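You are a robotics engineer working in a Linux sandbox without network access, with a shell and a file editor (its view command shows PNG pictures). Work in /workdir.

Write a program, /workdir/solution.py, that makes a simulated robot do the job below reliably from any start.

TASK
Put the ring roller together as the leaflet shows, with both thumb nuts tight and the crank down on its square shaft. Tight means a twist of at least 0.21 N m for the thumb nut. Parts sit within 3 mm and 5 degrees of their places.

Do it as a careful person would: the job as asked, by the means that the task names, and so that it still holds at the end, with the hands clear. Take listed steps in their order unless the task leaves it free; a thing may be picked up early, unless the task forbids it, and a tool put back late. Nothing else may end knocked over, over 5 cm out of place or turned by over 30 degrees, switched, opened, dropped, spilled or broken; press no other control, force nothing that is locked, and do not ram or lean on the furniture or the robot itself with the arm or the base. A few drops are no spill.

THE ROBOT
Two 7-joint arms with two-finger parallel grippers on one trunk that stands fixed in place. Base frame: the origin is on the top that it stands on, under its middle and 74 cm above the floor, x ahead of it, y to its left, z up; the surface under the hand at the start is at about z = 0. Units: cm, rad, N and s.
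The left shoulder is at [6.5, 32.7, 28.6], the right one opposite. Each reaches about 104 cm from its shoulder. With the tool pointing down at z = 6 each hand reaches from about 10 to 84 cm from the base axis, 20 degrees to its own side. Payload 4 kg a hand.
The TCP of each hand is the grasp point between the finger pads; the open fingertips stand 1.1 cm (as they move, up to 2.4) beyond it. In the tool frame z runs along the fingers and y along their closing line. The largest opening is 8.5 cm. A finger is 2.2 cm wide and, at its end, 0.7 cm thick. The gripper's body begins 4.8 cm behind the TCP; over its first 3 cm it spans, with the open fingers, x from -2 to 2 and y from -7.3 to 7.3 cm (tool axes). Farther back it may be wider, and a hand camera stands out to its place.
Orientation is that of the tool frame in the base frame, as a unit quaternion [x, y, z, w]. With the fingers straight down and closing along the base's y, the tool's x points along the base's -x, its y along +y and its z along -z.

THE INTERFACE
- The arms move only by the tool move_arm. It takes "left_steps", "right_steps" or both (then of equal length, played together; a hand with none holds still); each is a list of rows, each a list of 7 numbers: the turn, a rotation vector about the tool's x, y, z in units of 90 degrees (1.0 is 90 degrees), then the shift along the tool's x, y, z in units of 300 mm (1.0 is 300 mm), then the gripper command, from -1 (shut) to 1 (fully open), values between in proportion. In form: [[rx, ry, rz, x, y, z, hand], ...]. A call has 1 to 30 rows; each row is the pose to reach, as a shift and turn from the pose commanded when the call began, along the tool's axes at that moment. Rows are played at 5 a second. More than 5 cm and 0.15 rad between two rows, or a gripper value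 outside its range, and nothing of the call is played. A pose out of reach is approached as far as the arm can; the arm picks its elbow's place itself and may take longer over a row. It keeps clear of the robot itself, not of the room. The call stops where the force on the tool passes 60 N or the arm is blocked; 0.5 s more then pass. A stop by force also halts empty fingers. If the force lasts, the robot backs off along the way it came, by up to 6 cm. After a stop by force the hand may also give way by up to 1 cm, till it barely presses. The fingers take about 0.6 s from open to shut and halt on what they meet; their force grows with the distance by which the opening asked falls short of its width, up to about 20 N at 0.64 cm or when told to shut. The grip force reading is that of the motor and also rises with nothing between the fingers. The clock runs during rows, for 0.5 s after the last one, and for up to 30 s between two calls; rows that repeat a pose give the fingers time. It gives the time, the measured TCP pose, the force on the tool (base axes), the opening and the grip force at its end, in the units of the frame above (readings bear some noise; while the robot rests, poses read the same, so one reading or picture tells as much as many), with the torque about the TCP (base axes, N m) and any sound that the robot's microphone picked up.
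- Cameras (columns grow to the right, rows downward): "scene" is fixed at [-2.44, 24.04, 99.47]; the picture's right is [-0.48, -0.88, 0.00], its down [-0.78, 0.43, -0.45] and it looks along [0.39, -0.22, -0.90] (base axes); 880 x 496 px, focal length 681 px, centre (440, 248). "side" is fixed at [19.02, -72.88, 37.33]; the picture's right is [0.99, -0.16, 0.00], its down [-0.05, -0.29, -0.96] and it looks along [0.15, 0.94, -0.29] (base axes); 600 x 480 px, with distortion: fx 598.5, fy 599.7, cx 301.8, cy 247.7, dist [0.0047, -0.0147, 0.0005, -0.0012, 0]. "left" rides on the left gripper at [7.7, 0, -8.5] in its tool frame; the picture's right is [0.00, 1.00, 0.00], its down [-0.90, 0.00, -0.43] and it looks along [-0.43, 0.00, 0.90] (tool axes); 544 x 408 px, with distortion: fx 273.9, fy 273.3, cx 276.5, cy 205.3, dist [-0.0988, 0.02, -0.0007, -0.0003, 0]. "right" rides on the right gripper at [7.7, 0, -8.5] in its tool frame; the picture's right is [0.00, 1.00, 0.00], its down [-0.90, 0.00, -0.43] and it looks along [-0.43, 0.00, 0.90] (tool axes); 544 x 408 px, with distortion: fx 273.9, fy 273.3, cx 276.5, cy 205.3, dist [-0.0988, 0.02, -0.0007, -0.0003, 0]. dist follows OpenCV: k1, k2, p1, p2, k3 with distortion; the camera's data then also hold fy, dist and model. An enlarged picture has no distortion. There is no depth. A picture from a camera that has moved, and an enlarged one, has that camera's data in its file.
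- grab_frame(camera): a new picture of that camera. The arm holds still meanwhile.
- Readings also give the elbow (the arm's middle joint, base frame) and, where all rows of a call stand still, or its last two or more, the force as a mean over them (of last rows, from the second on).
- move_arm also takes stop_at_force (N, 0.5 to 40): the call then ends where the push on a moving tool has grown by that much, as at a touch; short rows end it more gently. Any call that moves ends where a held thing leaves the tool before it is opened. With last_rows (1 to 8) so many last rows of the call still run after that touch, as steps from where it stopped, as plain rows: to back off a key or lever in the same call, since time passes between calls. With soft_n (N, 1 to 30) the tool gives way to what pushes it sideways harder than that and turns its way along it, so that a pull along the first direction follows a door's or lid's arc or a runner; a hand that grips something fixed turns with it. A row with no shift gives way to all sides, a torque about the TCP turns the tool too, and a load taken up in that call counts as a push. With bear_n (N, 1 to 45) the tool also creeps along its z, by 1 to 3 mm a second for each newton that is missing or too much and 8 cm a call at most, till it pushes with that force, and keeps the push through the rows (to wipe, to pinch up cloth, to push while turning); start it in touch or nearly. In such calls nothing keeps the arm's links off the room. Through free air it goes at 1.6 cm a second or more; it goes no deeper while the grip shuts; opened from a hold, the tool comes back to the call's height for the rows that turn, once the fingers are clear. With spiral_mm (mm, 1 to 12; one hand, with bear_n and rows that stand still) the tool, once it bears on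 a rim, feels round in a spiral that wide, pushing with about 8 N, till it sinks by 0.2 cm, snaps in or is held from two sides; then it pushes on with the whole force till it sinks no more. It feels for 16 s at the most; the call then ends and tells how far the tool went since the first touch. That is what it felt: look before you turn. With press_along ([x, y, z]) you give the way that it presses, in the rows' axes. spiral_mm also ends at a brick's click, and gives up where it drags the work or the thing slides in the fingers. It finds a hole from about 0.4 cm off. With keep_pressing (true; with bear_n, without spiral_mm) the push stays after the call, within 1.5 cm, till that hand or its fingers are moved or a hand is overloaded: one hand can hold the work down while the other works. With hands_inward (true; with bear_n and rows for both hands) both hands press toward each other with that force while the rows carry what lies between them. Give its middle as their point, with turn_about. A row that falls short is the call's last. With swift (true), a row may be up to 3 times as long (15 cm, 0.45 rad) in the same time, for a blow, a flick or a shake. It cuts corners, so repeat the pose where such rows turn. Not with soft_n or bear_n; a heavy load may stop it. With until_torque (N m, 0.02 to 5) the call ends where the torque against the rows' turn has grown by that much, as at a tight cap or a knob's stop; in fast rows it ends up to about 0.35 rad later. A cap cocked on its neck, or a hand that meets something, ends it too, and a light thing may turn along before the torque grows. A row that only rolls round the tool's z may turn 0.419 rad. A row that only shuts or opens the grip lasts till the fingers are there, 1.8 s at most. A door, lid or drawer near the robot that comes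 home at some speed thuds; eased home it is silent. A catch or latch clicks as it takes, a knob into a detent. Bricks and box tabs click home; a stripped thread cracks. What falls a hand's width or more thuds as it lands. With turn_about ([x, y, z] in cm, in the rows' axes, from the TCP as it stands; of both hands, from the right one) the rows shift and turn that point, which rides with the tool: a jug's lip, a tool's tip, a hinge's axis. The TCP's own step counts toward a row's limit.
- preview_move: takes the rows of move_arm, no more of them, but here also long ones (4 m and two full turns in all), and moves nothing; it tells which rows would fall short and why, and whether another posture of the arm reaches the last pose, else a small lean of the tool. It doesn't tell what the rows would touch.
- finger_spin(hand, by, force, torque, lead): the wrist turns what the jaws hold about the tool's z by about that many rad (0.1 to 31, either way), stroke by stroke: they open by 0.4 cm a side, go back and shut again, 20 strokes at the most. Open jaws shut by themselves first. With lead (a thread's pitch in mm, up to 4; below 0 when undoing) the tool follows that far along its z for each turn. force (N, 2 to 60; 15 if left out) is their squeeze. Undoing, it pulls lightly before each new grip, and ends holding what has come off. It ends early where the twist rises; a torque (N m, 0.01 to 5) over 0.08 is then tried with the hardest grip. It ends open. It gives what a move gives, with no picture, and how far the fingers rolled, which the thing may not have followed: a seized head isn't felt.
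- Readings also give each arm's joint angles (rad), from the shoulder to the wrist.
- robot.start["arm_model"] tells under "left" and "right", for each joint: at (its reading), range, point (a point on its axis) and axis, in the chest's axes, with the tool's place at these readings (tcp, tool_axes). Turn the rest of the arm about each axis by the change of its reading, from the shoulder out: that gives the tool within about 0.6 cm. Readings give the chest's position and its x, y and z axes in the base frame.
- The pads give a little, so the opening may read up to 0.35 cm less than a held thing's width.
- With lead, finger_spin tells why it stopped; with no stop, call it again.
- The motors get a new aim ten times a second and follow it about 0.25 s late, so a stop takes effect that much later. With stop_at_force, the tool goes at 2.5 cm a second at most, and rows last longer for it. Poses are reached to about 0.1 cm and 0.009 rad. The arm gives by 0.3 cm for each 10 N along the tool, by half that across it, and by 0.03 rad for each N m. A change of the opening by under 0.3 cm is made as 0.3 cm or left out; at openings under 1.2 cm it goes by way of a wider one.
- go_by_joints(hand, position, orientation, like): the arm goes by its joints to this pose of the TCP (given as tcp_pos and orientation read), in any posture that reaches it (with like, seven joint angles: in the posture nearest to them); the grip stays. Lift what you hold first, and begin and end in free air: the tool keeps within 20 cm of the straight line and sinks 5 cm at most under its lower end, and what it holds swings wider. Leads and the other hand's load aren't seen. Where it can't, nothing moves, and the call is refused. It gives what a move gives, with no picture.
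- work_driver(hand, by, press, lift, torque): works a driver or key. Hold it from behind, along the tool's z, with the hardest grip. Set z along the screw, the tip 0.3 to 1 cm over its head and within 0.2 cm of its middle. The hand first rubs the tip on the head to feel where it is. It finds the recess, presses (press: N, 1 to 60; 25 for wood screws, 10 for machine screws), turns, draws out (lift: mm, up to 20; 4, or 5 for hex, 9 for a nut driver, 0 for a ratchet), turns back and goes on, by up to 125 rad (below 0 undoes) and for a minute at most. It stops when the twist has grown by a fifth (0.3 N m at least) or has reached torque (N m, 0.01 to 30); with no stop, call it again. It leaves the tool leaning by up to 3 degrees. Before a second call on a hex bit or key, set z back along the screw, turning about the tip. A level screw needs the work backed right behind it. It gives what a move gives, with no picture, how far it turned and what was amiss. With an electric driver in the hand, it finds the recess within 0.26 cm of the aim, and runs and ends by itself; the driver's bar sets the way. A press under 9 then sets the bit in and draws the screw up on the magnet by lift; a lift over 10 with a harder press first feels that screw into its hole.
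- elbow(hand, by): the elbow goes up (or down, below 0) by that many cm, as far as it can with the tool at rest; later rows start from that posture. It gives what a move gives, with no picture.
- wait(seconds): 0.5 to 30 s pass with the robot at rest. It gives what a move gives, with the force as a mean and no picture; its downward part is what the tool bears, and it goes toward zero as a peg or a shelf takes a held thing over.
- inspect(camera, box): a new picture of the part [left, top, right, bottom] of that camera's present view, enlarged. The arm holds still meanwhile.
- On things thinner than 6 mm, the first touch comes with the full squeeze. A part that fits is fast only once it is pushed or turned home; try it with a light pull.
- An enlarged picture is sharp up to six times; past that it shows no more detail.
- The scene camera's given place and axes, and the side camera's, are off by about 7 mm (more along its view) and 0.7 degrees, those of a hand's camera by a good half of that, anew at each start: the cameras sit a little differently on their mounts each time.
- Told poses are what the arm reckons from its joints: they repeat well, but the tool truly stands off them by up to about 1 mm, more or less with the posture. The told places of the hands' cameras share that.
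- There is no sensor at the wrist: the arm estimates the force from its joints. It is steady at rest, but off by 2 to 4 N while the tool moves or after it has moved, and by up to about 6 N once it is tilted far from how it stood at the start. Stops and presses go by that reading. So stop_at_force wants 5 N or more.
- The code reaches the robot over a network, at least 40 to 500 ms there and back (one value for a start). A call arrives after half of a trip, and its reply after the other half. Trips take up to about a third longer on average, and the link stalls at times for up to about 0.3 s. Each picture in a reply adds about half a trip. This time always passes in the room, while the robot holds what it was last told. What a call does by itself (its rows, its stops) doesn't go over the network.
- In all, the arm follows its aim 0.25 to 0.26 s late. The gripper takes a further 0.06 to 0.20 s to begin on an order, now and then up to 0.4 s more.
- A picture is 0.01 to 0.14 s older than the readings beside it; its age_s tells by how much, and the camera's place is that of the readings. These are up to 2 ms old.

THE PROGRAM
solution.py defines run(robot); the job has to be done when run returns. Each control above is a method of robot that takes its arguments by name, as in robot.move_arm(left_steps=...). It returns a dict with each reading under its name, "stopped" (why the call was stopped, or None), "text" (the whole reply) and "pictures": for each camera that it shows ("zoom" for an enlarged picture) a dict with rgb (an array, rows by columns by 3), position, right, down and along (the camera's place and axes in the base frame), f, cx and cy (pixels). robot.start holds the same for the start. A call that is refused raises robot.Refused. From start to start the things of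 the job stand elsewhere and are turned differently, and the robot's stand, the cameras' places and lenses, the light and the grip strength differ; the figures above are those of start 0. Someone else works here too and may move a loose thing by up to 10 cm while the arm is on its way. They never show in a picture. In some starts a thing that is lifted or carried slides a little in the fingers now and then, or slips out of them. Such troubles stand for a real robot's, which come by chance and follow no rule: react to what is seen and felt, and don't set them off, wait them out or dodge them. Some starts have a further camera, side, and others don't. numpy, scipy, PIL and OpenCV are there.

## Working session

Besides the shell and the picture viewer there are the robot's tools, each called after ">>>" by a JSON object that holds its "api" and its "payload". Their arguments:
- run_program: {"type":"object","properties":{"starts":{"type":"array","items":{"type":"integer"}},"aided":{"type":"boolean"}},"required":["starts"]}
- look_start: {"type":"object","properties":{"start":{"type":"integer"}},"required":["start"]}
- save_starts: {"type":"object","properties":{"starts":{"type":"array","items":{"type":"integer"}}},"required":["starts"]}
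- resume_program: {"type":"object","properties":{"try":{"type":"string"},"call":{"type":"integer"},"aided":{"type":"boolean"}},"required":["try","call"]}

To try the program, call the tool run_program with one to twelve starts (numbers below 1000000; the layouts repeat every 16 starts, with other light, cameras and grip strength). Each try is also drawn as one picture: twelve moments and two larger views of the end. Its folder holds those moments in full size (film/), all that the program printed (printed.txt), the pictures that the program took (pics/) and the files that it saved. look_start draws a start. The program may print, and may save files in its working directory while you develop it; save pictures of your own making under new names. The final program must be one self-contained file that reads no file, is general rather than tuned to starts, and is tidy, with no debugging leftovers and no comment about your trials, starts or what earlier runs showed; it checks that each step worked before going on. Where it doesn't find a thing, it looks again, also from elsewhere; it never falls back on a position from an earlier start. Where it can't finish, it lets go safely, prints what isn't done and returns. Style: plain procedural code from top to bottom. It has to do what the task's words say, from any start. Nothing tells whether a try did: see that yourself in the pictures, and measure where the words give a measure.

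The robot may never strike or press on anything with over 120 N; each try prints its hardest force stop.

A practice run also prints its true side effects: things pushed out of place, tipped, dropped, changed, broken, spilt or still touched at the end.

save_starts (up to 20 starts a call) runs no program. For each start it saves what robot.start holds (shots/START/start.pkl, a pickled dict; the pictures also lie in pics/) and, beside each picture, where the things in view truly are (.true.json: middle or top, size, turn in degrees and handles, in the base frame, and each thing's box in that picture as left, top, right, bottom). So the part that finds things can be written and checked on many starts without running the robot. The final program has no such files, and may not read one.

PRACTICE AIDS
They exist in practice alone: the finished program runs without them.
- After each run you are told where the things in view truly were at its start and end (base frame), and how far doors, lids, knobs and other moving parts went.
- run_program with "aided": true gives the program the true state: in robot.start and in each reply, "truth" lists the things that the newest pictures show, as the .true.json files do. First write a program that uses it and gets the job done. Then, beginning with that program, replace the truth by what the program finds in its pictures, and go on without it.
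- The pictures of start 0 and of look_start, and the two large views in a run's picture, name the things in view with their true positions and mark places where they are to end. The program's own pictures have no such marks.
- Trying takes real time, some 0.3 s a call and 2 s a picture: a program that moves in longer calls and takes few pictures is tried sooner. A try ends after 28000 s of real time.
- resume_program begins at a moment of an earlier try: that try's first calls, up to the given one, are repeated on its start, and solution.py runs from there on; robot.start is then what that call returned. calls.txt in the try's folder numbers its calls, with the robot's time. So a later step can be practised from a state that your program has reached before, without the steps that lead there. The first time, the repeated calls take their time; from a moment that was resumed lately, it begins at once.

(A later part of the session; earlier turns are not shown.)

```bash
cd /workdir && cut -c1-260 runs/009_start2/log.txt | grep -v '<settle>' | head -330
```

```text
[   1.1] #1 move_arm left 2  p [51.4, 17.76, 33.04] w 8.53 F [0.1, 0.1, -2.1] Mz 0.28 q [-0.1  0.5 -0.8  1.3  0.4  1.5  2.5]  
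[   6.1] #2 move_arm left 22  p [32.28, 51.37, 32.7] w 8.53 F [1.1, -1.8, -1.5] Mz 0.07 q [-0.7  0.  -0.1  1.8 -0.   1.3  0.8]  
[   8.7] #3 move_arm left 10  p [20.05, 64.05, 32.68] w 8.53 F [1.4, -1.6, -2.5] Mz 0.22 q [-1.   0.1  0.2  1.7 -0.   1.4  0. ]  
[   9.5] #4 move_arm right 1  p [43.4, -15.27, 33.07] w 8.53 F [-0.5, 0.3, -2.2] Mz -0.24 q [-0.1  0.3 -0.8  1.5  0.2  1.4  2.5]  
[  14.5] #5 move_arm right 22  p [31.71, -52.1, 32.71] w 8.53 F [0.9, 2.8, -0.9] Mz 0.11 q [-0.7  0.  -0.1  1.8  0.   1.3  0.8]  
[  17.2] #6 move_arm right 10  p [20.03, -63.99, 32.54] w 8.53 F [0.3, 1.1, 0.1] Mz 0.13 q [-0.9  0.1  0.2  1.7 -0.   1.4  0. ]  
[  17.2] #7 inspect {'camera': 'scene', 'box': [0, 0, 880, 496]}
[  17.2]   <find_leaflet> cpu 0.6 leaflet[62.33 -2.89 13.3 ] t0 h4 q22.31 s0.00
[  17.2]   <search> cpu 0.2 ['plate[30.58 -4.87  3.42] t0 h-0 q0.82 s1.00']
[  23.2] #8 move_arm left 18  p [32.64, -3.88, 23.27] w 8.53 F [1.2, -0.6, -0.4] Mz 0.1 q [ 0.5  0.5 -0.7  1.6  0.3  1.2 -1.8]  
[  23.2] #9 inspect {'camera': 'left', 'box': [127, 54, 426, 278]}
[  28.5] #10 move_arm left 22  p [29.06, -5.75, 23.43] w 8.53 F [0.9, 0.6, -1.4] Mz 0.17 q [ 0.3  0.8 -1.4  1.6  0.8  1.4  0.6]  
[  29.5] #11 move_arm left 2  p [28.66, -5.9, 23.31] w 8.53 F [2.5, 1.3, -0.2] Mz 0.23 q [ 0.3  0.9 -1.5  1.6  0.9  1.5  0.8]  
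[  29.5] #12 inspect {'camera': 'left', 'box': [126, 51, 426, 276]}
[  35.7] #13 move_arm left 22  p [28.46, 55.8, 30.81] w 8.53 F [1.4, -3.0, -0.8] Mz 0.23 q [-2.   0.4 -1.6  1.8  0.4  1.4 -0.1]  
[  37.5] #14 move_arm left 6  p [20.02, 64.02, 32.54] w 8.53 F [0.8, -0.2, -0.9] Mz 0.16 q [-2.2  0.4 -1.4  1.7  0.4  1.4 -0.4]  
[  41.3] #15 move_arm right 15  p [32.13, -6.31, 23.3] w 8.53 F [-0.8, 0.2, -0.6] Mz 0.06 q [ 0.3  0.3 -0.6  1.8  0.2  1.1 -1.8]  
[  41.3] #16 inspect {'camera': 'right', 'box': [127, 53, 426, 277]}
[  46.6] #17 move_arm right 22  p [29.25, -3.72, 23.48] w 8.53 F [0.6, 1.1, -0.3] Mz 0.05 q [-0.   0.6 -1.4  1.8  0.7  1.3  0.5]  
[  47.6] #18 move_arm right 2  p [29.11, -3.42, 23.41] w 8.53 F [0.3, 0.0, -0.5] Mz 0.05 q [ 0.   0.7 -1.5  1.8  0.7  1.3  0.7]  
[  47.6] #19 inspect {'camera': 'right', 'box': [127, 51, 426, 276]}
[  53.0] #20 move_arm right 22  p [24.21, -59.01, 31.29] w 8.53 F [-0.1, -0.1, -0.4] Mz 0.02 q [-2.1  0.2 -1.4  1.8  0.2  1.3  0.1]  
[  54.5] #21 move_arm right 4  p [20.03, -63.99, 32.52] w 8.53 F [0.2, 2.4, -1.7] Mz -0.05 q [-2.1  0.2 -1.2  1.7  0.2  1.4 -0.2]  
[  54.5] #22 inspect {'camera': 'scene', 'box': [293, 209, 473, 310]}
[  54.5]   <calibrate> cpu 2.8 (True, array([31.32, -4.03,  0.  ]), np.float64(0.11242882608435589), {'scene': array([-0.3 ,  0.09, -0.25, -1.02,  0.09, -0.29]), 'right': array([ 0.38,  0.04, -0.2 , -0.04,  0.1 , -0.16]), 'left': array([ 0.08, -0.34,  0.1 ,  0
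[  54.5] #23 inspect {'camera': 'scene', 'box': [0, 0, 880, 496]}
[  54.5] #24 inspect {'camera': 'scene', 'box': [294, 97, 444, 182]}
[  54.5]   <search> cpu 1.5 ['crank[ 39.62 -39.61   2.98] t14 h171 q0.74 s1.00', 'crank_rest[ 40.58 -27.66   1.8 ] t0 h90 q0.65 s0.45', 'roller_rest[ 27.62 -39.08   1.1 ] t0 h0 q0.67 s1.00']
[  54.5] #25 inspect {'camera': 'scene', 'box': [328, 159, 478, 243]}
[  54.5]   <search> cpu 0.7 ['bridge[ 29.3  -22.8    0.51] t0 h-17 q0.64 s1.00']
[  54.5] #26 inspect {'camera': 'scene', 'box': [292, 270, 441, 355]}
[  54.5]   <search> cpu 0.7 ['nut[42.7  12.44  0.75] t0 h-1 q0.77 s1.00', 'nut[35.17 12.52  0.75] t0 h-1 q0.73 s1.00']
[  54.5] #27 inspect {'camera': 'scene', 'box': [315, 342, 464, 426]}
[  54.5]   <search> cpu 0.3 ['bush[21.79 37.22  1.75] t0 h0 q0.80 s1.00', 'bush[26.59 31.68  1.75] t0 h0 q0.80 s1.00', 'roller[45.25 27.47  1.5 ] t0 h1 q0.71 s0.93']
[  54.5] #28 inspect {'camera': 'scene', 'box': [397, 233, 546, 318]}
[  54.5]   <search> cpu 0.5 ['roller[6.2  9.04 1.5 ] t0 h-0 q0.75 s0.99']
[  54.5] #29 inspect {'camera': 'scene', 'box': [384, 139, 533, 224]}
[  54.5]   <search> cpu 0.4 []
[  54.5] #30 inspect {'camera': 'scene', 'box': [377, 127, 527, 211]}
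[  54.5]   <search> cpu 0.2 []
[  54.5] #31 inspect {'camera': 'scene', 'box': [192, 357, 342, 441]}
[  54.5]   <search> cpu 0.0 []
[  54.5] #32 inspect {'camera': 'scene', 'box': [324, 52, 473, 136]}
[  54.5]   <search> cpu 0.1 []
[  54.5] #33 inspect {'camera': 'scene', 'box': [165, 340, 314, 425]}
[  54.5]   <search> cpu 0.0 []
[  66.6] #34 move_arm left 17  p [22.23, 2.33, 31.77] w 8.53 F [1.7, -0.7, -2.0] Mz 0.29 q [ 0.1  0.3 -1.3  1.7  0.3  1.4 -2. ]  
[  66.6] #35 inspect {'camera': 'left', 'box': [0, 0, 544, 408]}
[  66.6] #36 inspect {'camera': 'left', 'box': [266, 0, 519, 190]}
[  66.6]   <search> cpu 0.7 []
[  66.6] #37 inspect {'camera': 'left', 'box': [77, 0, 319, 181]}
[  66.6]   <search> cpu 0.7 []
[  66.6] #38 inspect {'camera': 'left', 'box': [352, 126, 544, 270]}
[  66.6]   <search> cpu 0.7 []
[  66.6] #39 inspect {'camera': 'left', 'box': [0, 39, 215, 200]}
[  66.6]   <search> cpu 0.7 []
[  74.7] #40 move_arm left 13  p [24.09, 52.39, 32.19] w 8.53 F [1.4, -1.0, -1.1] Mz 0.28 q [-1.9  0.9 -2.2  1.9  0.7  1.8 -0.9]  
[  74.7] #41 inspect {'camera': 'left', 'box': [0, 0, 544, 408]}
[  74.7] #42 inspect {'camera': 'left', 'box': [324, 20, 544, 185]}
[  74.7]   <search> cpu 0.3 []
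[  74.7] #43 inspect {'camera': 'left', 'box': [318, 305, 454, 407]}
[  74.7]   <search> cpu 0.6 []
[  78.3] #44 move_arm left 6  p [46.23, 37.37, 31.93] w 8.53 F [-0.1, -1.8, -0.5] Mz 0.33 q [-0.9  0.7 -1.6  1.5  0.7  1.6 -1.1]  
[  78.3] #45 inspect {'camera': 'left', 'box': [0, 0, 544, 408]}
[  78.3] #46 inspect {'camera': 'left', 'box': [270, 53, 481, 212]}
[  78.3]   <search> cpu 0.4 []
[  78.3] #47 inspect {'camera': 'left', 'box': [174, 306, 309, 408]}
[  78.3]   <search> cpu 1.2 []
[  78.3] #48 inspect {'camera': 'left', 'box': [190, 0, 439, 186]}
[  78.3]   <search> cpu 0.7 []
[  78.3] #49 inspect {'camera': 'left', 'box': [427, 320, 544, 408]}
[  78.3]   <search> cpu 1.4 []
[  86.4] #50 move_arm left 9  p [20.18, 64.01, 32.61] w 8.53 F [1.1, -0.7, 0.0] Mz 0.22 q [-2.1  0.8 -1.9  1.7  0.8  1.8 -1. ]  
[  88.6] #51 move_arm right 8  p [44.41, -39.12, 32.25] w 8.53 F [-0.8, -1.4, -1.3] Mz -0.08 q [-1.   0.4 -1.1  1.6  0.4  1.4 -1.3]  
[  88.6] #52 inspect {'camera': 'right', 'box': [0, 0, 544, 408]}
[  88.6] #53 inspect {'camera': 'right', 'box': [311, 166, 488, 298]}
[  88.6]   <search> cpu 0.6 ['roller_rest[ 27.64 -39.04   1.12] t0 h90 q0.77 s0.91', 'drive[ 19.59 -35.81   4.45] t0 h51 q0.71 s0.95']
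[  88.6]   <survey> cpu 16.5 ['crank[ 39.62 -39.61   2.98] t14 h171 q0.74 s1.00', 'bridge[ 29.3  -22.8    0.51] t0 h-17 q0.64 s1.00', 'nut[42.7  12.44  0.75] t0 h-1 q0.77 s1.00', 'nut[35.17 12.52  0.75] t0 h-1 q0.73 s1.00', 'bush[21.79 37.22  1.75] t0 h0 q0.80
[  88.6] === STEP 0 bush after call 53
[  88.6]   <survey> cpu 0.0 ['bush[21.79 37.22  1.75] t0 h0 q0.80 s1.00', 'bush[26.59 31.68  1.75] t0 h0 q0.80 s1.00']
[  88.6]   <best_plan> cpu 0.4 bush right c2.9 open4.0 w2.0 g[0.   0.   3.21] tilt 0/0 goal[28.32  0.46  1.8 ] t0 h15
[  88.6]   <best_plan> cpu 0.4 bush right c2.9 open4.0 w2.0 g[0.   0.   3.21] tilt 0/0 goal[28.32  0.46  1.8 ] t0 h15
[  94.6] #54 move_arm right 17  p [26.27, 31.67, 10.41] w 3.97 F [-0.8, 0.5, -0.4] Mz -0.03 q [ 1.   1.2 -1.   0.7  0.9  1.5 -0.8]  
[  94.6] #55 inspect {'camera': 'right', 'box': [176, 118, 381, 271]}
[  94.6]   <search> cpu 0.2 []
[  94.6]   <best_plan> cpu 0.3 bush right c2.5 open4.0 w2.0 g[0.   0.   3.21] tilt 0/0 goal[28.32  0.46  1.8 ] t0 h30
[  98.8] #56 move_arm right 2 {'stop_at_force': 12} p [26.7, 31.8, 3.26] w 3.97 F [-0.4, 0.0, -0.2] Mz 0.37 q [ 1.   1.3 -1.   0.8  0.9  1.4 -0.8]  
[ 100.0] #57 move_arm right 1  p [26.71, 31.81, 3.31] w 1.92 F [-0.3, 0.6, 0.0] Mz 0.32 q [ 1.   1.3 -1.   0.8  0.9  1.4 -0.8]  
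[ 100.0]   <close_on> cpu 0.0 True
[ 100.0]   <pick> cpu 1.1 True
[ 102.5] #58 move_arm right 9  p [28.27, 0.41, 12.5] w 1.92 F [0.1, 1.6, -1.3] Mz 0.08 q [ 0.2  0.9 -1.3  1.9  1.   1.2 -0.6]  
[ 102.5]   <carry> cpu 0.0 True
[ 102.5] #59 inspect {'camera': 'right', 'box': [185, 193, 366, 329]}
[ 102.5]   <measure_held> True change in tool frame [-0.08 -0.64 -0.01 -0.05  0.04  0.22] [0.91 0.93]
[ 102.5] #60 inspect {'camera': 'right', 'box': [0, 0, 544, 408]}
[ 102.5]   <plate_shift> cpu 0.0 [-0.15  0.01 -0.03 -0.02  0.02 -0.04]
[ 102.5]   <lower_onto_seat> cpu 0.3 False
[ 102.5]   <best_plan> cpu 0.0 bush right c0.6 open8.5 w2.0 g[0.01 0.06 3.43] tilt 0/1 goal[28. 12.  0.] t0 h30
[ 104.8] #61 move_arm right 4  p [27.98, 12.16, 6.34] w 1.92 F [0.4, -0.4, -1.4] Mz -0.01 q [ 0.5  1.1 -1.1  1.6  1.1  1.2 -0.6]  
[ 104.8]   <carry> cpu 0.0 True
[ 104.8] #62 inspect {'camera': 'right', 'box': [187, 193, 365, 327]}
[ 104.8]   <measure_held> True change in tool frame [-0.02  0.16 -0.01 -0.05 -0.01  0.02] [0.93 0.93]
[ 106.7] #63 move_arm right 1 {'stop_at_force': 8} p [27.93, 12.13, 3.41] w 1.92 F [0.6, 1.8, 0.7] Mz 0.08 q [ 0.5  1.1 -1.1  1.6  1.1  1.1 -0.6]  
[ 107.7] #64 move_arm right 1  p [27.94, 12.14, 3.44] w 2.97 F [0.5, 1.8, 1.3] Mz 0.08 q [ 0.5  1.1 -1.1  1.6  1.1  1.1 -0.6]  
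[ 108.9] #65 move_arm right 3  p [27.97, 11.98, 10.54] w 2.97 F [-0.7, 1.8, -2.5] Mz -0.15 q [ 0.5  1.  -1.2  1.6  1.   1.2 -0.6]  
[ 108.9] #66 inspect {'camera': 'right', 'box': [156, 108, 396, 288]}
[ 108.9]   <search> cpu 0.5 []
[ 108.9]   <set_down> cpu 0.9 None
[ 108.9]   <survey> cpu 0.0 ['bush[21.79 37.22  1.75] t0 h0 q0.80 s1.00', 'bush[27.96 12.15  1.75] t0 h33 q0.84 s1.00']
[ 108.9]   <best_plan> cpu 0.5 bush right c2.1 open4.0 w2.0 g[0.   0.   3.21] tilt 0/0 goal[28.32  0.46  1.8 ] t0 h15
[ 108.9]   <best_plan> cpu 0.5 bush right c2.1 open4.0 w2.0 g[0.   0.   3.21] tilt 0/0 goal[28.32  0.46  1.8 ] t0 h15
[ 112.0] #67 move_arm right 1  p [27.96, 12.2, 10.18] w 3.97 F [0.9, 0.5, -0.4] Mz 0.01 q [ 0.5  1.  -1.2  1.6  1.   1.3 -0.5]  
[ 112.0] #68 inspect {'camera': 'right', 'box': [172, 122, 378, 276]}
[ 112.0]   <search> cpu 0.3 []
[ 112.0]   <best_plan> cpu 0.5 bush right c2.1 open4.0 w2.0 g[0.   0.   3.21] tilt 0/0 goal[28.32  0.46  1.8 ] t0 h15
[ 116.4] #69 move_arm right 2 {'stop_at_force': 12} p [27.92, 12.17, 3.11] w 3.97 F [-0.4, 0.2, 0.4] Mz 0.23 q [ 0.5  1.1 -1.1  1.6  1.1  1.1 -0.6]  
[ 117.6] #70 move_arm right 1  p [27.91, 12.15, 3.2] w 1.97 F [0.4, 0.8, -0.6] Mz 0.04 q [ 0.5  1.1 -1.1  1.6  1.1  1.1 -0.6]  
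[ 117.6]   <close_on> cpu 0.0 True
[ 117.6]   <pick> cpu 1.5 True
[ 119.4] #71 move_arm right 5  p [28.33, 0.51, 12.51] w 1.97 F [-0.8, 1.9, -0.1] Mz 0.07 q [ 0.2  0.9 -1.3  1.9  0.9  1.1 -0.8]  
[ 119.4]   <carry> cpu 0.0 True
[ 119.4] #72 inspect {'camera': 'right', 'box': [185, 193, 366, 329]}
[ 119.4]   <measure_held> True change in tool frame [ 0.   -0.34 -0.01 -0.1   0.03  0.03] [0.94 0.94]
[ 119.4] #73 inspect {'camera': 'right', 'box': [0, 0, 544, 408]}
[ 119.4]   <plate_shift> cpu 0.0 [-0.15 -0.03 -0.06 -0.03  0.07  0.  ]
[ 119.4]   <lower_onto_seat> cpu 0.2 False
[ 119.4]   <best_plan> cpu 0.0 bush right c0.6 open8.5 w2.0 g[0.05 0.09 3.23] tilt 0/0 goal[28. 12.  0.] t0 h30
[ 121.5] #74 move_arm right 4  p [28.05, 12.15, 6.13] w 1.97 F [-1.8, 0.0, -0.7] Mz 0.05 q [ 0.5  1.1 -1.1  1.6  1.1  1.2 -0.6]  
[ 121.5]   <carry> cpu 0.0 True
[ 121.5] #75 inspect {'camera': 'right', 'box': [186, 195, 366, 331]}
[ 121.5]   <measure_held> True change in tool frame [-0.05 -0.03 -0.01  0.02  0.02  0.03] [0.93 0.94]
[ 123.5] #76 move_arm right 1 {'stop_at_force': 8} p [27.9, 12.02, 3.23] w 1.97 F [-0.8, -0.3, -0.8] Mz 0.14 q [ 0.5  1.1 -1.1  1.6  1.1  1.1 -0.6]  
[ 124.5] #77 move_arm right 1  p [27.91, 12.01, 3.35] w 2.97 F [-1.0, 0.1, -0.2] Mz 0.13 q [ 0.5  1.1 -1.1  1.6  1.1  1.1 -0.6]  
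[ 125.7] #78 move_arm right 3  p [27.93, 11.94, 10.37] w 2.97 F [0.7, 0.3, -2.4] Mz -0.14 q [ 0.5  1.  -1.2  1.6  1.   1.2 -0.6]  
[ 125.7] #79 inspect {'camera': 'right', 'box': [155, 108, 397, 289]}
[ 125.7]   <search> cpu 0.4 []
[ 125.7]   <set_down> cpu 0.8 None
[ 125.7]   <survey> cpu 0.0 ['bush[21.79 37.22  1.75] t0 h0 q0.80 s1.00', 'bush[27.85 11.98  1.75] t0 h35 q0.85 s1.00']
[ 125.7]   <best_plan> cpu 0.4 bush right c2.1 open4.0 w2.0 g[0.   0.   3.21] tilt 0/0 goal[28.32  0.46  1.8 ] t0 h15
[ 125.7]   <best_plan> cpu 0.4 bush right c2.1 open4.0 w2.0 g[0.   0.   3.21] tilt 0/0 goal[28.32  0.46  1.8 ] t0 h15
[ 128.5] #80 move_arm right 1  p [27.85, 12.0, 10.16] w 3.97 F [0.4, 1.1, -0.8] Mz 0.2 q [ 0.5  1.  -1.2  1.6  1.   1.3 -0.5]  
[ 128.5] #81 inspect {'camera': 'right', 'box': [172, 122, 379, 276]}
[ 128.5]   <search> cpu 0.3 []
[ 128.5]   <best_plan> cpu 0.4 bush right c2.1 open4.0 w2.0 g[0.   0.   3.21] tilt 0/0 goal[28.32  0.46  1.8 ] t0 h15
[ 132.8] #82 move_arm right 2 {'stop_at_force': 12} p [27.81, 12.05, 3.2] w 3.97 F [-0.1, 0.0, 1.4] Mz 0.16 q [ 0.5  1.1 -1.1  1.6  1.1  1.1 -0.6]  
[ 133.9] #83 move_arm right 1  p [27.81, 12.05, 3.2] w 1.97 F [0.1, -0.1, 1.5] Mz 0.15 q [ 0.5  1.1 -1.1  1.6  1.1  1.1 -0.6]  
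[ 133.9]   <close_on> cpu 0.0 True
[ 133.9]   <pick> cpu 1.3 True
[ 135.5] #84 move_arm right 5  p [28.26, 0.52, 12.5] w 1.97 F [-1.2, 2.4, -0.2] Mz 0.03 q [ 0.2  0.9 -1.2  1.9  0.9  1.1 -0.8]  
[ 135.5]   <carry> cpu 0.0 True
[ 135.5] #85 inspect {'camera': 'right', 'box': [185, 193, 366, 329]}
[ 135.5]   <measure_held> True change in tool frame [-0.18 -0.37 -0.01 -0.1   0.01  0.11] [0.93 0.94]
[ 135.5] #86 inspect {'camera': 'right', 'box': [0, 0, 544, 408]}
[ 135.5]   <plate_shift> cpu 0.1 [-0.14 -0.02 -0.06 -0.03  0.07 -0.  ]
[ 135.5]   <lower_onto_seat> cpu 0.3 False
[ 135.5]   <best_plan> cpu 0.0 bush right c0.6 open8.5 w2.0 g[0.06 0.08 3.31] tilt 0/0 goal[28. 12.  0.] t0 h30
[ 137.7] #87 move_arm right 4  p [28.05, 12.13, 6.29] w 1.97 F [-0.7, -0.2, -0.2] Mz 0.02 q [ 0.5  1.1 -1.1  1.6  1.   1.2 -0.6]  
[ 137.7]   <carry> cpu 0.0 True
[ 137.7] #88 inspect {'camera': 'right', 'box': [186, 195, 365, 329]}
[ 137.7]   <measure_held> True change in tool frame [-0.03  0.08 -0.01 -0.03  0.04  0.03] [0.94 0.94]
[ 139.7] #89 move_arm right 1 {'stop_at_force': 8} p [27.91, 12.07, 3.32] w 1.97 F [-0.5, 1.2, -0.3] Mz 0.17 q [ 0.5  1.1 -1.1  1.6  1.1  1.1 -0.6]  
[ 140.7] #90 move_arm right 1  p [27.91, 12.07, 3.33] w 3.0 F [-0.6, 1.2, 0.3] Mz 0.17 q [ 0.5  1.1 -1.1  1.6  1.1  1.1 -0.6]  
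[ 142.0] #91 move_arm right 3  p [27.98, 12.07, 10.39] w 3.0 F [-0.1, 0.8, -2.5] Mz -0.19 q [ 0.5  1.  -1.2  1.6  1.   1.2 -0.6]  
[ 142.0] #92 inspect {'camera': 'right', 'box': [156, 110, 397, 291]}
[ 142.0]   <search> cpu 0.5 []
[ 142.0]   <set_down> cpu 0.9 None
[ 142.0]   <survey> cpu 0.0 ['bush[21.79 37.22  1.75] t0 h0 q0.80 s1.00', 'bush[27.93 12.05  1.75] t0 h34 q0.84 s1.00']
[ 142.0]   <best_plan> cpu 0.5 bush right c2.1 open4.0 w2.0 g[0.   0.   3.21] tilt 0/0 goal[28.32  0.46  1.8 ] t0 h15
[ 142.0]   <best_plan> cpu 0.5 bush right c2.1 open4.0 w2.0 g[0.   0.   3.21] tilt 0/0 goal[28.32  0.46  1.8 ] t0 h15
[ 145.1] #93 move_arm right 1  p [27.93, 12.01, 10.19] w 4.0 F [1.4, 0.7, -0.8] Mz 0.08 q [ 0.5  1.  -1.2  1.6  1.   1.2 -0.5]  
[ 145.1] #94 inspect {'camera': 'right', 'box': [173, 121, 379, 275]}
[ 145.1]   <search> cpu 0.3 []
[ 145.1]   <best_plan> cpu 0.5 bush right c2.1 open4.0 w2.0 g[0.   0.   3.21] tilt 0/0 goal[28.32  0.46  1.8 ] t0 h15
[ 149.5] #95 move_arm right 2 {'stop_at_force': 12} p [27.87, 12.05, 3.15] w 4.0 F [-1.0, 0.9, 0.9] Mz 0.33 q [ 0.5  1.1 -1.1  1.6  1.1  1.1 -0.6]  
[ 150.7] #96 move_arm right 1  p [27.88, 12.05, 3.16] w 2.0 F [-0.8, 1.6, 1.0] Mz 0.18 q [ 0.5  1.1 -1.1  1.6  1.1  1.1 -0.6]  
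[ 150.7]   <close_on> cpu 0.0 True
[ 150.7]   <pick> cpu 1.5 True
[ 152.3] #97 move_arm right 5  p [28.31, 0.41, 12.52] w 2.0 F [0.2, 1.9, -0.2] Mz 0.14 q [ 0.2  0.8 -1.2  1.9  0.9  1.1 -0.8]  
[ 152.3]   <carry> cpu 0.0 True
[ 152.3] #98 inspect {'camera': 'right', 'box': [185, 193, 366, 329]}
[ 152.3]   <measure_held> True change in tool frame [-0.17  0.07 -0.01 -0.    0.03  0.1 ] [0.93 0.94]
[ 152.3] #99 inspect {'camera': 'right', 'box': [0, 0, 544, 408]}
[ 152.3]   <plate_shift> cpu 0.1 [-0.13 -0.03 -0.04 -0.03  0.08 -0.  ]
[ 152.3]   <lower_onto_seat> cpu 0.3 False
[ 152.3]   <best_plan> cpu 0.0 bush right c0.6 open8.5 w2.0 g[-0.02  0.03  3.31] tilt 0/0 goal[28. 12.  0.] t0 h30
[ 154.5] #100 move_arm right 4  p [28.1, 12.14, 6.27] w 2.0 F [-0.6, 0.3, -1.1] Mz 0.11 q [ 0.5  1.1 -1.1  1.6  1.1  1.2 -0.6]  
[ 154.5]   <carry> cpu 0.0 True
[ 154.5] #101 inspect {'camera': 'right', 'box': [186, 193, 366, 328]}
[ 154.5]   <measure_held> True change in tool frame [-0.09  0.09 -0.   -0.04 -0.04  0.04] [0.93 0.94]
[ 156.5] #102 move_arm right 1 {'stop_at_force': 8} p [27.95, 12.04, 3.36] w 2.0 F [0.0, 1.1, -0.5] Mz 0.21 q [ 0.5  1.1 -1.1  1.6  1.1  1.1 -0.6]  
[ 157.5] #103 move_arm right 1  p [28.0, 12.05, 3.38] w 3.0 F [-0.5, 1.0, -0.6] Mz 0.19 q [ 0.5  1.1 -1.1  1.6  1.1  1.1 -0.6]  
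[ 158.8] #104 move_arm right 3  p [28.07, 12.02, 10.42] w 3.0 F [-0.3, 0.6, -2.4] Mz -0.14 q [ 0.5  1.  -1.2  1.6  1.   1.2 -0.6]  
[ 158.8] #105 inspect {'camera': 'right', 'box': [153, 107, 396, 289]}
[ 158.8]   <search> cpu 0.5 []
[ 158.8]   <set_down> cpu 0.8 None
[ 158.8]   <survey> cpu 0.0 ['bush[21.79 37.22  1.75] t0 h0 q0.80 s1.00', 'bush[28.04 12.05  1.75] t0 h37 q0.82 s1.00']
[ 158.8]   <best_plan> cpu 0.5 bush right c2.1 open4.0 w2.0 g[0.   0.   3.21] tilt 0/0 goal[28.32  0.46  1.8 ] t0 h30
[ 158.8]   <best_plan> cpu 0.5 bush right c2.1 open4.0 w2.0 g[0.   0.   3.21] tilt 0/0 goal[28.32  0.46  1.8 ] t0 h30
[ 161.5] #106 move_arm right 2  p [28.01, 12.05, 10.15] w 4.0 F [0.0, 2.1, -0.9] Mz 0.0 q [ 0.5  1.  -1.2  1.6  1.   1.2 -0.7]  
[ 161.5] #107 inspect {'camera': 'right', 'box': [173, 121, 379, 276]}
[ 161.5]   <search> cpu 0.5 []
[ 161.5]   <best_plan> cpu 0.5 bush right c2.1 open4.0 w2.0 g[0.   0.   3.21] tilt 0/0 goal[28.32  0.46  1.8 ] t0 h30
[ 166.1] #108 move_arm right 3 {'stop_at_force': 12} p [28.04, 12.07, 3.16] w 4.0 F [-0.5, 0.4, 0.7] Mz 0.11 q [ 0.5  1.1 -1.1  1.6  1.1  1.1 -0.7]  
[ 167.3] #109 move_arm right 1  p [28.04, 12.06, 3.17] w 1.97 F [-0.5, 0.3, 0.8] Mz 0.11 q [ 0.5  1.1 -1.1  1.6  1.1  1.1 -0.7]  
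[ 167.3]   <close_on> cpu 0.0 True
[ 167.3]   <pick> cpu 1.7 True
[ 168.9] #110 move_arm right 5  p [28.32, 0.51, 12.5] w 1.97 F [-0.2, 1.2, -0.2] Mz 0.06 q [ 0.2  0.9 -1.2  1.9  0.9  1.1 -0.8]  
[ 168.9]   <carry> cpu 0.0 True
[ 168.9] #111 inspect {'camera': 'right', 'box': [185, 193, 366, 329]}
[ 168.9]   <measure_held> True change in tool frame [-0.09 -0.2  -0.01 -0.09  0.    0.12] [0.92 0.92]
[ 168.9] #112 inspect {'camera': 'right', 'box': [0, 0, 544, 408]}
[ 168.9]   <plate_shift> cpu 0.0 [-0.13 -0.02 -0.06 -0.04  0.09 -0.01]
[ 168.9]   <lower_onto_seat> cpu 0.3 False
[ 168.9]   <best_plan> cpu 0.0 bush right c0.6 open8.5 w2.0 g[0.07 0.04 3.32] tilt 0/0 goal[28. 12.  0.] t0 h30
[ 170.9] #113 move_arm right 4  p [28.02, 12.08, 6.29] w 1.97 F [-1.1, 0.2, -1.4] Mz 0.1 q [ 0.5  1.1 -1.1  1.6  1.   1.1 -0.8]  
[ 170.9]   <carry> cpu 0.0 True
[ 170.9] #114 inspect {'camera': 'right', 'box': [186, 194, 365, 329]}
[ 170.9]   <measure_held> True change in tool frame [0.05 0.13 0.03 0.09 0.02 0.04] [0.94 0.94]
[ 172.9] #115 move_arm right 1 {'stop_at_force': 8} p [27.99, 12.01, 3.34] w 1.97 F [1.2, 0.7, 0.8] Mz 0.21 q [ 0.6  1.1 -1.   1.6  1.1  1.1 -0.9]  
[ 173.9] #116 move_arm right 1  p [28.0, 12.01, 3.37] w 2.97 F [1.2, 0.7, 1.4] Mz 0.21 q [ 0.6  1.1 -1.   1.6  1.1  1.1 -0.9]  
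[ 175.1] #117 move_arm right 3  p [28.04, 12.0, 10.47] w 2.97 F [-0.1, 0.5, -2.7] Mz -0.04 q [ 0.5  1.  -1.1  1.6  0.9  1.2 -0.8]  
[ 175.1] #118 inspect {'camera': 'right', 'box': [155, 108, 396, 289]}
[ 175.1]   <search> cpu 0.4 []
[ 175.1]   <set_down> cpu 0.8 None
[ 175.1]   <survey> cpu 0.0 ['bush[21.79 37.22  1.75] t0 h0 q0.80 s1.00', 'bush[28.01 12.14  1.75] t0 h26 q0.83 s1.00']
[ 175.1]   <best_plan> cpu 0.5 bush right c2.1 open4.0 w2.0 g[0.   0.   3.21] tilt 0/0 goal[28.32  0.46  1.8 ] t0 h30
[ 175.1]   <best_plan> cpu 0.5 bush right c2.1 open4.0 w2.0 g[0.   0.   3.21] tilt 0/0 goal[28.32  0.46  1.8 ] t0 h30
[ 178.1] #119 move_arm right 1  p [28.0, 12.12, 10.15] w 3.97 F [-1.2, -0.2, -0.8] Mz -0.01 q [ 0.5  1.  -1.1  1.6  0.9  1.2 -0.9]  
[ 178.1] #120 inspect {'camera': 'right', 'box': [171, 121, 378, 276]}
[ 178.1]   <search> cpu 0.3 []
[ 178.1]   <best_plan> cpu 0.4 bush right c2.1 open4.0 w2.0 g[0.   0.   3.21] tilt 0/0 goal[28.32  0.46  1.8 ] t0 h30
[ 182.4] #121 move_arm right 2 {'stop_at_force': 12} p [27.95, 12.19, 3.19] w 3.97 F [-0.4, 0.7, 0.2] Mz 0.11 q [ 0.6  1.1 -1.   1.6  1.   1.1 -1. ]  
[ 183.7] #122 move_arm right 1  p [28.01, 12.21, 3.19] w 1.97 F [-0.9, 0.8, 0.4] Mz 0.03 q [ 0.6  1.1 -1.   1.6  1.   1.1 -1. ]  
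[ 183.7]   <close_on> cpu 0.0 True
[ 183.7]   <pick> cpu 1.4 True
[ 185.2] #123 move_arm right 5  p [28.25, 0.43, 12.46] w 1.97 F [-0.8, 2.0, 0.4] Mz 0.13 q [ 0.2  0.8 -1.2  1.9  0.9  1.1 -0.8]  
[ 185.2]   <carry> cpu 0.0 True
[ 185.2] #124 inspect {'camera': 'right', 'box': [185, 193, 366, 329]}
[ 185.2]   <measure_held> True change in tool frame [-0.18 -0.15  0.02 -0.09 -0.02  0.15] [0.91 0.92]
[ 185.2] #125 inspect {'camera': 'right', 'box': [0, 0, 544, 408]}
[ 185.2]   <plate_shift> cpu 0.0 [-0.14 -0.05 -0.08 -0.03  0.1  -0.02]
[ 189.2] #126 move_arm right 2 {'stop_at_force': 10} p [28.35, 0.64, 5.21] w 1.97 F [0.0, 0.3, 0.9] Mz 0.23 q [ 0.3  1.  -1.1  2.   1.1  1.  -0.9]  
[ 190.0] #127 move_arm right 1  p [28.35, 0.64, 5.21] w 1.97 F [0.0, 0.2, 0.5] Mz 0.22 q [ 0.3  1.  -1.1  2.   1.1  1.  -0.9]  
[ 190.0] #128 inspect {'camera': 'right', 'box': [186, 194, 364, 328]}
[ 190.0]   <measure_held> True change in tool frame [-0.08  0.19  0.03  0.02  0.04  0.  ] [0.82 0.82]
[ 190.0]   <offset> cpu 0.0 (array([0.07, 0.09, 0.43]), array([ 0.06, -0.03]), 'h -0.1')
[ 190.0]   <lower_onto_seat> cpu 0.4 True
[ 191.3] #129 move_arm right 1  p [28.35, 0.64, 5.21] w 2.97 F [-0.1, 0.2, 0.7] Mz 0.23 q [ 0.3  1.  -1.1  2.   1.1  1.  -0.9]  
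[ 192.4] #130 move_arm right 3  p [28.39, 0.66, 12.25] w 2.97 F [-1.0, 1.0, -2.5] Mz -0.16 q [ 0.2  0.9 -1.2  1.9  0.9  1.1 -0.8]  
[ 192.4] #131 inspect {'camera': 'right', 'box': [0, 0, 544, 408]}
[ 192.4]   <plate_shift> cpu 0.0 [-0.12 -0.05 -0.05 -0.03  0.06 -0.01]
[ 192.4] #132 inspect {'camera': 'right', 'box': [212, 153, 338, 247]}
[ 192.4]   <offset> cpu 0.0 (array([0.04, 0.07, 0.03]), array([ 0.04, -0.01]), 'h -0.1')
[ 192.4]   <confirm> cpu 0.2 (True, 'bush[28.32  0.46  3.55] t0 h30 q0.80 s0.89')
[ 192.4] === STEP 1 bush after call 132
[ 192.4]   <survey> cpu 0.0 ['bush[21.79 37.22  1.75] t0 h0 q0.80 s1.00', 'bush[28.32  0.46  3.55] t0 h30 q0.80 s0.89']
[ 192.4]   <best_plan> cpu 0.2 bush right c4.6 open4.0 w2.0 g[ 0.2  -0.2   3.17] tilt 15/15 goal[28.33 -8.54  1.8 ] t0 h45
[ 192.4]   <best_plan> cpu 0.1 bush right c4.6 open4.0 w2.0 g[ 0.2  -0.2   3.17] tilt 15/15 goal[28.33 -8.54  1.8 ] t0 h45
[ 196.6] #133 move_arm right 14  p [23.2, 35.68, 9.6] w 3.97 F [-0.4, 0.5, -1.3] Mz 0.01 q [ 1.   1.2 -0.8  0.7  0.5  1.2 -2.2]  
[ 196.6] #134 inspect {'camera': 'right', 'box': [168, 122, 377, 279]}
[ 196.6]   <search> cpu 0.0 []
[ 196.6]   <best_plan> cpu 0.1 bush right c4.3 open4.0 w2.0 g[ 0.2  -0.2   3.17] tilt 15/15 goal[28.33 -8.54  1.8 ] t0 h45
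[ 200.2] #135 move_arm right 2 {'stop_at_force': 12} p [22.11, 37.09, 3.24] w 3.97 F [0.2, 0.8, -0.6] Mz 0.24 q [ 1.   1.3 -0.8  0.8  0.6  1.1 -2.3]  
[ 201.4] #136 move_arm right 1  p [22.12, 37.1, 3.26] w 2.0 F [0.0, 0.6, -0.7] Mz 0.23 q [ 1.   1.3 -0.8  0.8  0.6  1.1 -2.3]  
[ 201.4]   <close_on> cpu 0.0 True
[ 201.4]   <pick> cpu 0.5 True
[ 204.4] #137 move_arm right 12  p [28.59, -8.59, 12.31] w 2.0 F [-0.4, 2.2, 1.3] Mz 0.07 q [-0.1  0.8 -1.2  2.   0.6  1.1 -1.4]  
[ 204.4]   <carry> cpu 0.0 True
[ 204.4] #138 inspect {'camera': 'right', 'box': [184, 192, 366, 328]}
[ 204.4]   <measure_held> True change in tool frame [-0.08  0.04  0.05  0.09 -0.02  0.21] [0.92 0.93]
[ 204.4] #139 inspect {'camera': 'right', 'box': [0, 0, 544, 408]}
[ 204.4]   <plate_shift> cpu 0.0 [-0.02  0.04 -0.02 -0.08  0.06 -0.01]
[ 208.3] #140 move_arm right 2 {'stop_at_force': 10} p [28.54, -8.5, 5.21] w 2.0 F [-0.6, 0.7, 2.6] Mz 0.21 q [ 0.   0.9 -1.   2.   0.7  0.9 -1.5]  
[ 209.1] #141 move_arm right 1  p [28.54, -8.5, 5.22] w 2.0 F [-1.1, 0.7, 2.2] Mz 0.21 q [ 0.   0.9 -1.   2.   0.7  0.9 -1.5]  
[ 209.1] #142 inspect {'camera': 'right', 'box': [185, 188, 365, 323]}
[ 209.1]   <measure_held> True change in tool frame [-0.03  0.26  0.01 -0.05 -0.04 -0.01] [0.83 0.83]
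[ 209.1]   <offset> cpu 0.0 (array([0.02, 0.06, 0.39]), array([0.01, 0.01]), 'h 0.4')
[ 209.1]   <lower_onto_seat> cpu 0.3 True
[ 210.3] #143 move_arm right 1  p [28.53, -8.5, 5.21] w 3.0 F [-0.9, 1.1, 1.3] Mz 0.21 q [ 0.   0.9 -1.   2.   0.7  0.9 -1.5]  
[ 211.5] #144 move_arm right 3  p [30.32, -8.5, 11.98] w 3.0 F [-0.8, 1.0, -1.9] Mz -0.11 q [-0.1  0.8 -1.2  1.9  0.6  1.1 -1.4]  
[ 211.5] #145 inspect {'camera': 'right', 'box': [0, 0, 544, 408]}
[ 211.5]   <plate_shift> cpu 0.0 [-0.01  0.09  0.   -0.07  0.04  0.  ]
[ 211.5] #146 inspect {'camera': 'right', 'box': [211, 147, 338, 243]}
[ 211.5]   <offset> cpu 0.0 (array([0.01, 0.07, 0.1 ]), array([0., 0.]), 'h -1.1')
[ 211.5]   <confirm> cpu 0.2 (True, 'bush[28.33 -8.54  3.55] t0 h44 q0.84 s0.87')
[ 211.5] === STEP 2 roller after call 146
[ 211.5]   <survey> cpu 0.0 ['roller[45.25 27.47  1.5 ] t0 h1 q0.71 s0.93', 'roller[6.2  9.04 1.5 ] t0 h-0 q0.75 s0.99']
[ 211.5]   <best_plan> cpu 0.1 roller right c2.3 open7.0 w5.0 g[0.   0.33 2.75] tilt 15/15 goal[28.32  0.46  2.1 ] t0 h-30
[ 211.5]   <best_plan> cpu 0.1 roller right c2.3 open7.0 w5.0 g[0.   0.33 2.75] tilt 15/15 goal[28.32  0.46  2.1 ] t0 h-30
[ 215.2] #147 move_arm right 12  p [6.35, 11.27, 9.53] w 6.99 F [-1.3, -0.2, 0.9] Mz 0.26 q [ 1.   1.1 -1.2  1.5  0.9  1.5 -0.7]  
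[ 215.2] #148 inspect {'camera': 'right', 'box': [159, 114, 389, 286]}
[ 215.2]   <search> cpu 0.7 []
[ 215.2] #149 inspect {'camera': 'right', 'box': [0, 0, 544, 408]}
[ 215.2]   <search> cpu 1.3 []
[ 215.2]   <pick> cpu 2.4 False
[ 222.9] #150 move_arm right 22  p [33.36, -43.29, 24.41] w 6.99 F [0.2, 1.0, -0.5] Mz -0.01 q [-1.4  0.8 -1.8  1.9  0.7  1.5 -0.8]  
[ 225.1] #151 move_arm right 8  p [20.11, -64.03, 32.74] w 6.99 F [-1.8, 2.2, -0.6] Mz -0.02 q [-2.1  0.8 -1.9  1.7  0.7  1.7 -0.9]  
[ 225.1] #152 inspect {'camera': 'scene', 'box': [0, 0, 880, 496]}
[ 225.1] #153 inspect {'camera': 'scene', 'box': [289, 138, 438, 223]}
[ 225.1]   <search> cpu 0.8 ['crank_rest[ 40.59 -27.52   1.8 ] t0 h-90 q0.70 s1.00']
[ 225.1] #154 inspect {'camera': 'scene', 'box': [396, 234, 545, 318]}
[ 225.1]   <search> cpu 0.5 ['roller[6.2  9.04 1.5 ] t0 h1 q0.75 s0.99']
[ 225.1]   <survey> cpu 1.8 ['roller[45.25 27.47  1.5 ] t0 h1 q0.71 s0.93', 'roller[6.2  9.04 1.5 ] t0 h1 q0.75 s0.99']
[ 225.1]   <best_plan> cpu 0.1 roller right c3.4 open7.0 w5.0 g[0.   0.33 2.75] tilt 15/15 goal[28.32  0.46  2.1 ] t0 h-30
[ 225.1]   <best_plan> cpu 0.1 roller right c3.4 open7.0 w5.0 g[0.   0.33 2.75] tilt 15/15 goal[28.32  0.46  2.1 ] t0 h-30
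[ 232.5] #155 move_arm right 22  p [12.33, -9.21, 15.69] w 6.99 F [-0.2, 1.6, 0.8] Mz 0.1 q [ 0.2  0.7 -1.5  2.2  0.6  1.1 -1.2]  
[ 234.7] #156 move_arm right 8  p [6.46, 11.22, 9.52] w 6.99 F [0.5, 0.9, 0.2] Mz 0.04 q [ 1.   1.1 -1.2  1.5  0.9  1.5 -0.7]  
[ 234.7] #157 inspect {'camera': 'right', 'box': [157, 114, 387, 287]}
[ 234.7]   <search> cpu 0.4 []
[ 234.7] #158 inspect {'camera': 'right', 'box': [0, 0, 544, 408]}
[ 234.7]   <search> cpu 2.0 []
[ 234.7]   <pick> cpu 2.8 False
[ 243.3] #159 move_arm right 22  p [33.48, -43.29, 24.79] w 6.99 F [-1.5, 0.7, -1.5] Mz -0.02 q [-1.4  0.8 -1.8  1.9  0.7  1.5 -0.8]  
[ 245.5] #160 move_arm right 8  p [19.91, -64.01, 32.41] w 6.99 F [-0.3, 1.8, -1.7] Mz -0.15 q [-2.1  0.8 -1.9  1.7  0.7  1.7 -0.9]  
[ 245.5] #161 inspect {'camera': 'scene', 'box': [0, 0, 880, 496]}
[ 245.5] #162 inspect {'camera': 'scene', 'box': [396, 233, 546, 318]}
[ 245.5]   <search> cpu 0.5 ['roller[6.2  9.04 1.5 ] t0 h1 q0.74 s0.99']
[ 245.5]   <survey> cpu 0.8 ['roller[45.25 27.47  1.5 ] t0 h1 q0.71 s0.93', 'roller[6.2  9.04 1.5 ] t0 h1 q0.74 s0.99']
[ 245.5]   <best_plan> cpu 0.1 roller right c3.4 open7.0 w5.0 g[0.09 0.32 2.75] tilt 15/15 goal[28.32  0.46  2.1 ] t0 h-15
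[ 245.5]   <best_plan> cpu 0.1 roller right c3.4 open7.0 w5.0 g[0.09 0.32 2.75] tilt 15/15 goal[28.32  0.46  2.1 ] t0 h-15
[ 251.8] #163 move_arm right 22  p [13.34, -7.87, 14.45] w 6.99 F [0.1, -0.7, 0.2] Mz 0.18 q [ 0.3  0.8 -1.4  2.1  0.7  1.1 -1.3]  
[ 253.5] #164 move_arm right 6  p [6.71, 11.14, 9.57] w 6.99 F [0.5, -0.9, 1.1] Mz 0.01 q [ 0.9  1.1 -1.2  1.5  0.8  1.4 -0.9]  
[ 253.5] #165 inspect {'camera': 'right', 'box': [161, 113, 391, 286]}
[ 253.5]   <search> cpu 0.4 []
[ 253.5] #166 inspect {'camera': 'right', 'box': [0, 0, 544, 408]}
[ 253.5]   <search> cpu 1.7 []
[ 253.5]   <pick> cpu 2.6 False
[ 261.2] #167 move_arm right 22  p [31.11, -49.2, 25.57] w 6.99 F [0.1, 2.5, -1.7] Mz -0.04 q [-1.6  0.8 -1.8  1.9  0.7  1.5 -0.8]  
[ 263.0] #168 move_arm right 6  p [20.01, -63.86, 32.63] w 6.99 F [-2.2, 0.3, -1.2] Mz -0.07 q [-2.1  0.7 -1.9  1.7  0.7  1.7 -0.9]  
[ 263.0] #169 inspect {'camera': 'scene', 'box': [0, 0, 880, 496]}
```

View /workdir/runs/009_start2/film.png

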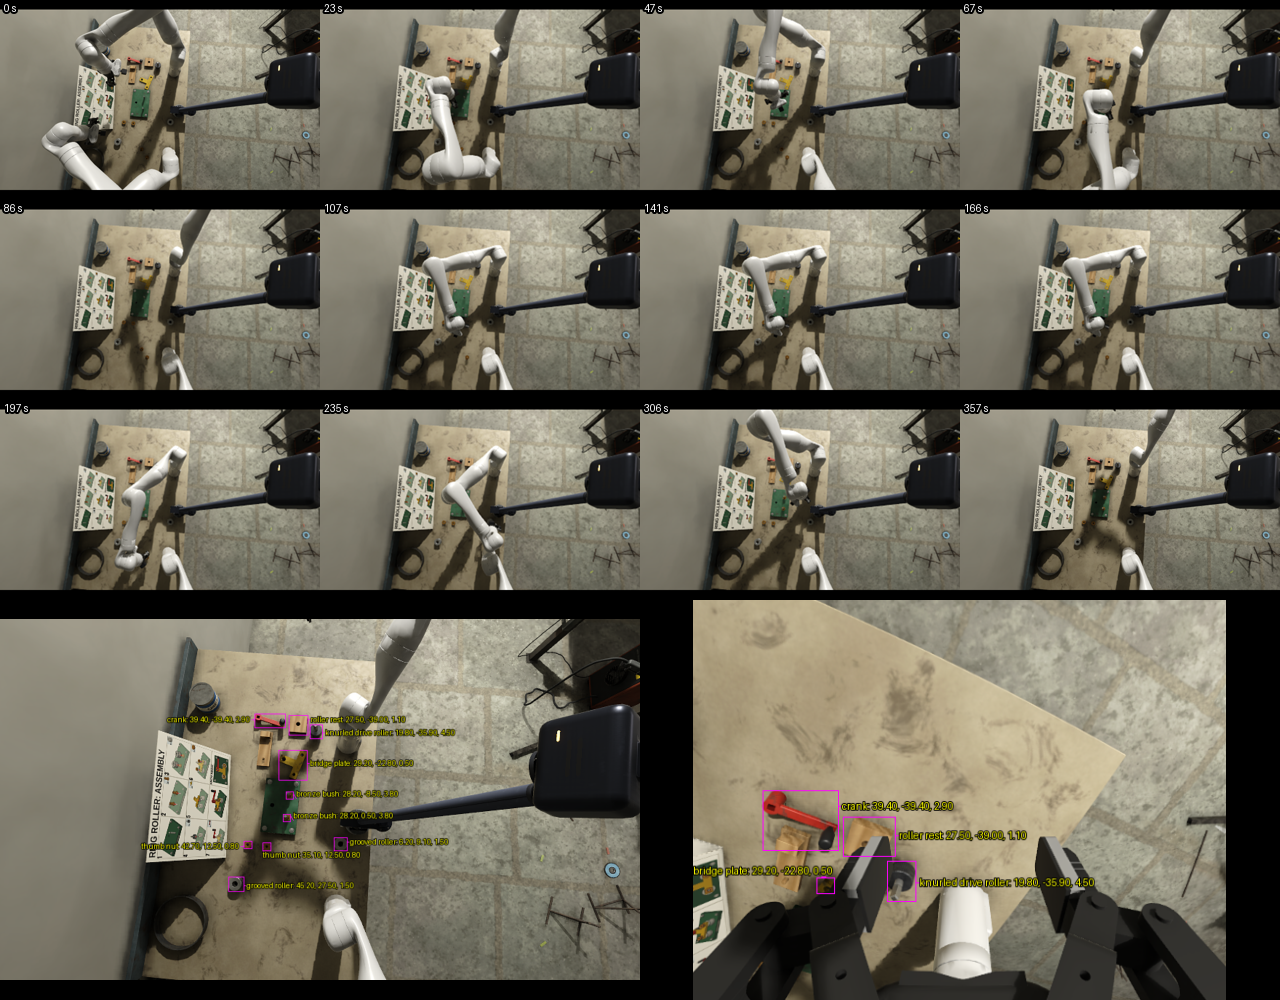

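```bash
cd /workdir && cat dev/t_v.py; grep -n -A3 '#148 \|#149 \|#157 ' runs/009_start2/log.txt | cut -c1-200; python dev/t_v.py 009_start2 148 149
```

```text
from tools import *
d=sys.argv[1];R=records(d);w=world_of(d);ims=[]
for i in map(int,sys.argv[2:]):
    v,rgb=view_at(w,R,i);ims.append(overlay(v,w['things'],rgb))
    ims.append(cv2.cvtColor((255*v['paints']['grey']).astype(np.uint8),cv2.COLOR_GRAY2BGR))
mont(ims,'/workdir/v/a.png',2,None,[str(i) for i in range(len(ims))])
553:[ 215.2] #148 inspect {'camera': 'right', 'box': [159, 114, 389, 286]}
554-[ 215.2]   <settle> cpu 0.1 roller[6.17 7.95 1.5 ] t0 h-2 q0.29 s0.98
555-[ 215.2]   <settle> cpu 0.1 roller[6.16 7.99 1.5 ] t0 h-2 q0.28 s0.98
556-[ 215.2]   <settle> cpu 0.1 roller[6.03 9.34 2.49] t90 h161 q0.26 s0.98
--
566:[ 215.2] #149 inspect {'camera': 'right', 'box': [0, 0, 544, 408]}
567-[ 215.2]   <settle> cpu 0.1 drive[5.84 9.3  4.49] t11 h-12 q0.32 s0.92
568-[ 215.2]   <settle> cpu 0.1 roller[6.09 7.74 1.5 ] t0 h4 q0.24 s0.95
569-[ 215.2]   <settle> cpu 0.1 drive[ 6.29 10.17  3.66] t44 h77 q0.37 s1.00
--
621:[ 234.7] #157 inspect {'camera': 'right', 'box': [157, 114, 387, 287]}
622-[ 234.7]   <settle> cpu 0.1 roller[6.05 8.24 1.5 ] t0 h0 q0.27 s1.00
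623-[ 234.7]   <settle> cpu 0.1 roller[6.1  8.46 1.5 ] t0 h1 q0.27 s1.00
624-[ 234.7]   <settle> cpu 0.1 roller[6.05 8.88 2.86] t117 h-105 q0.38 s1.00
```

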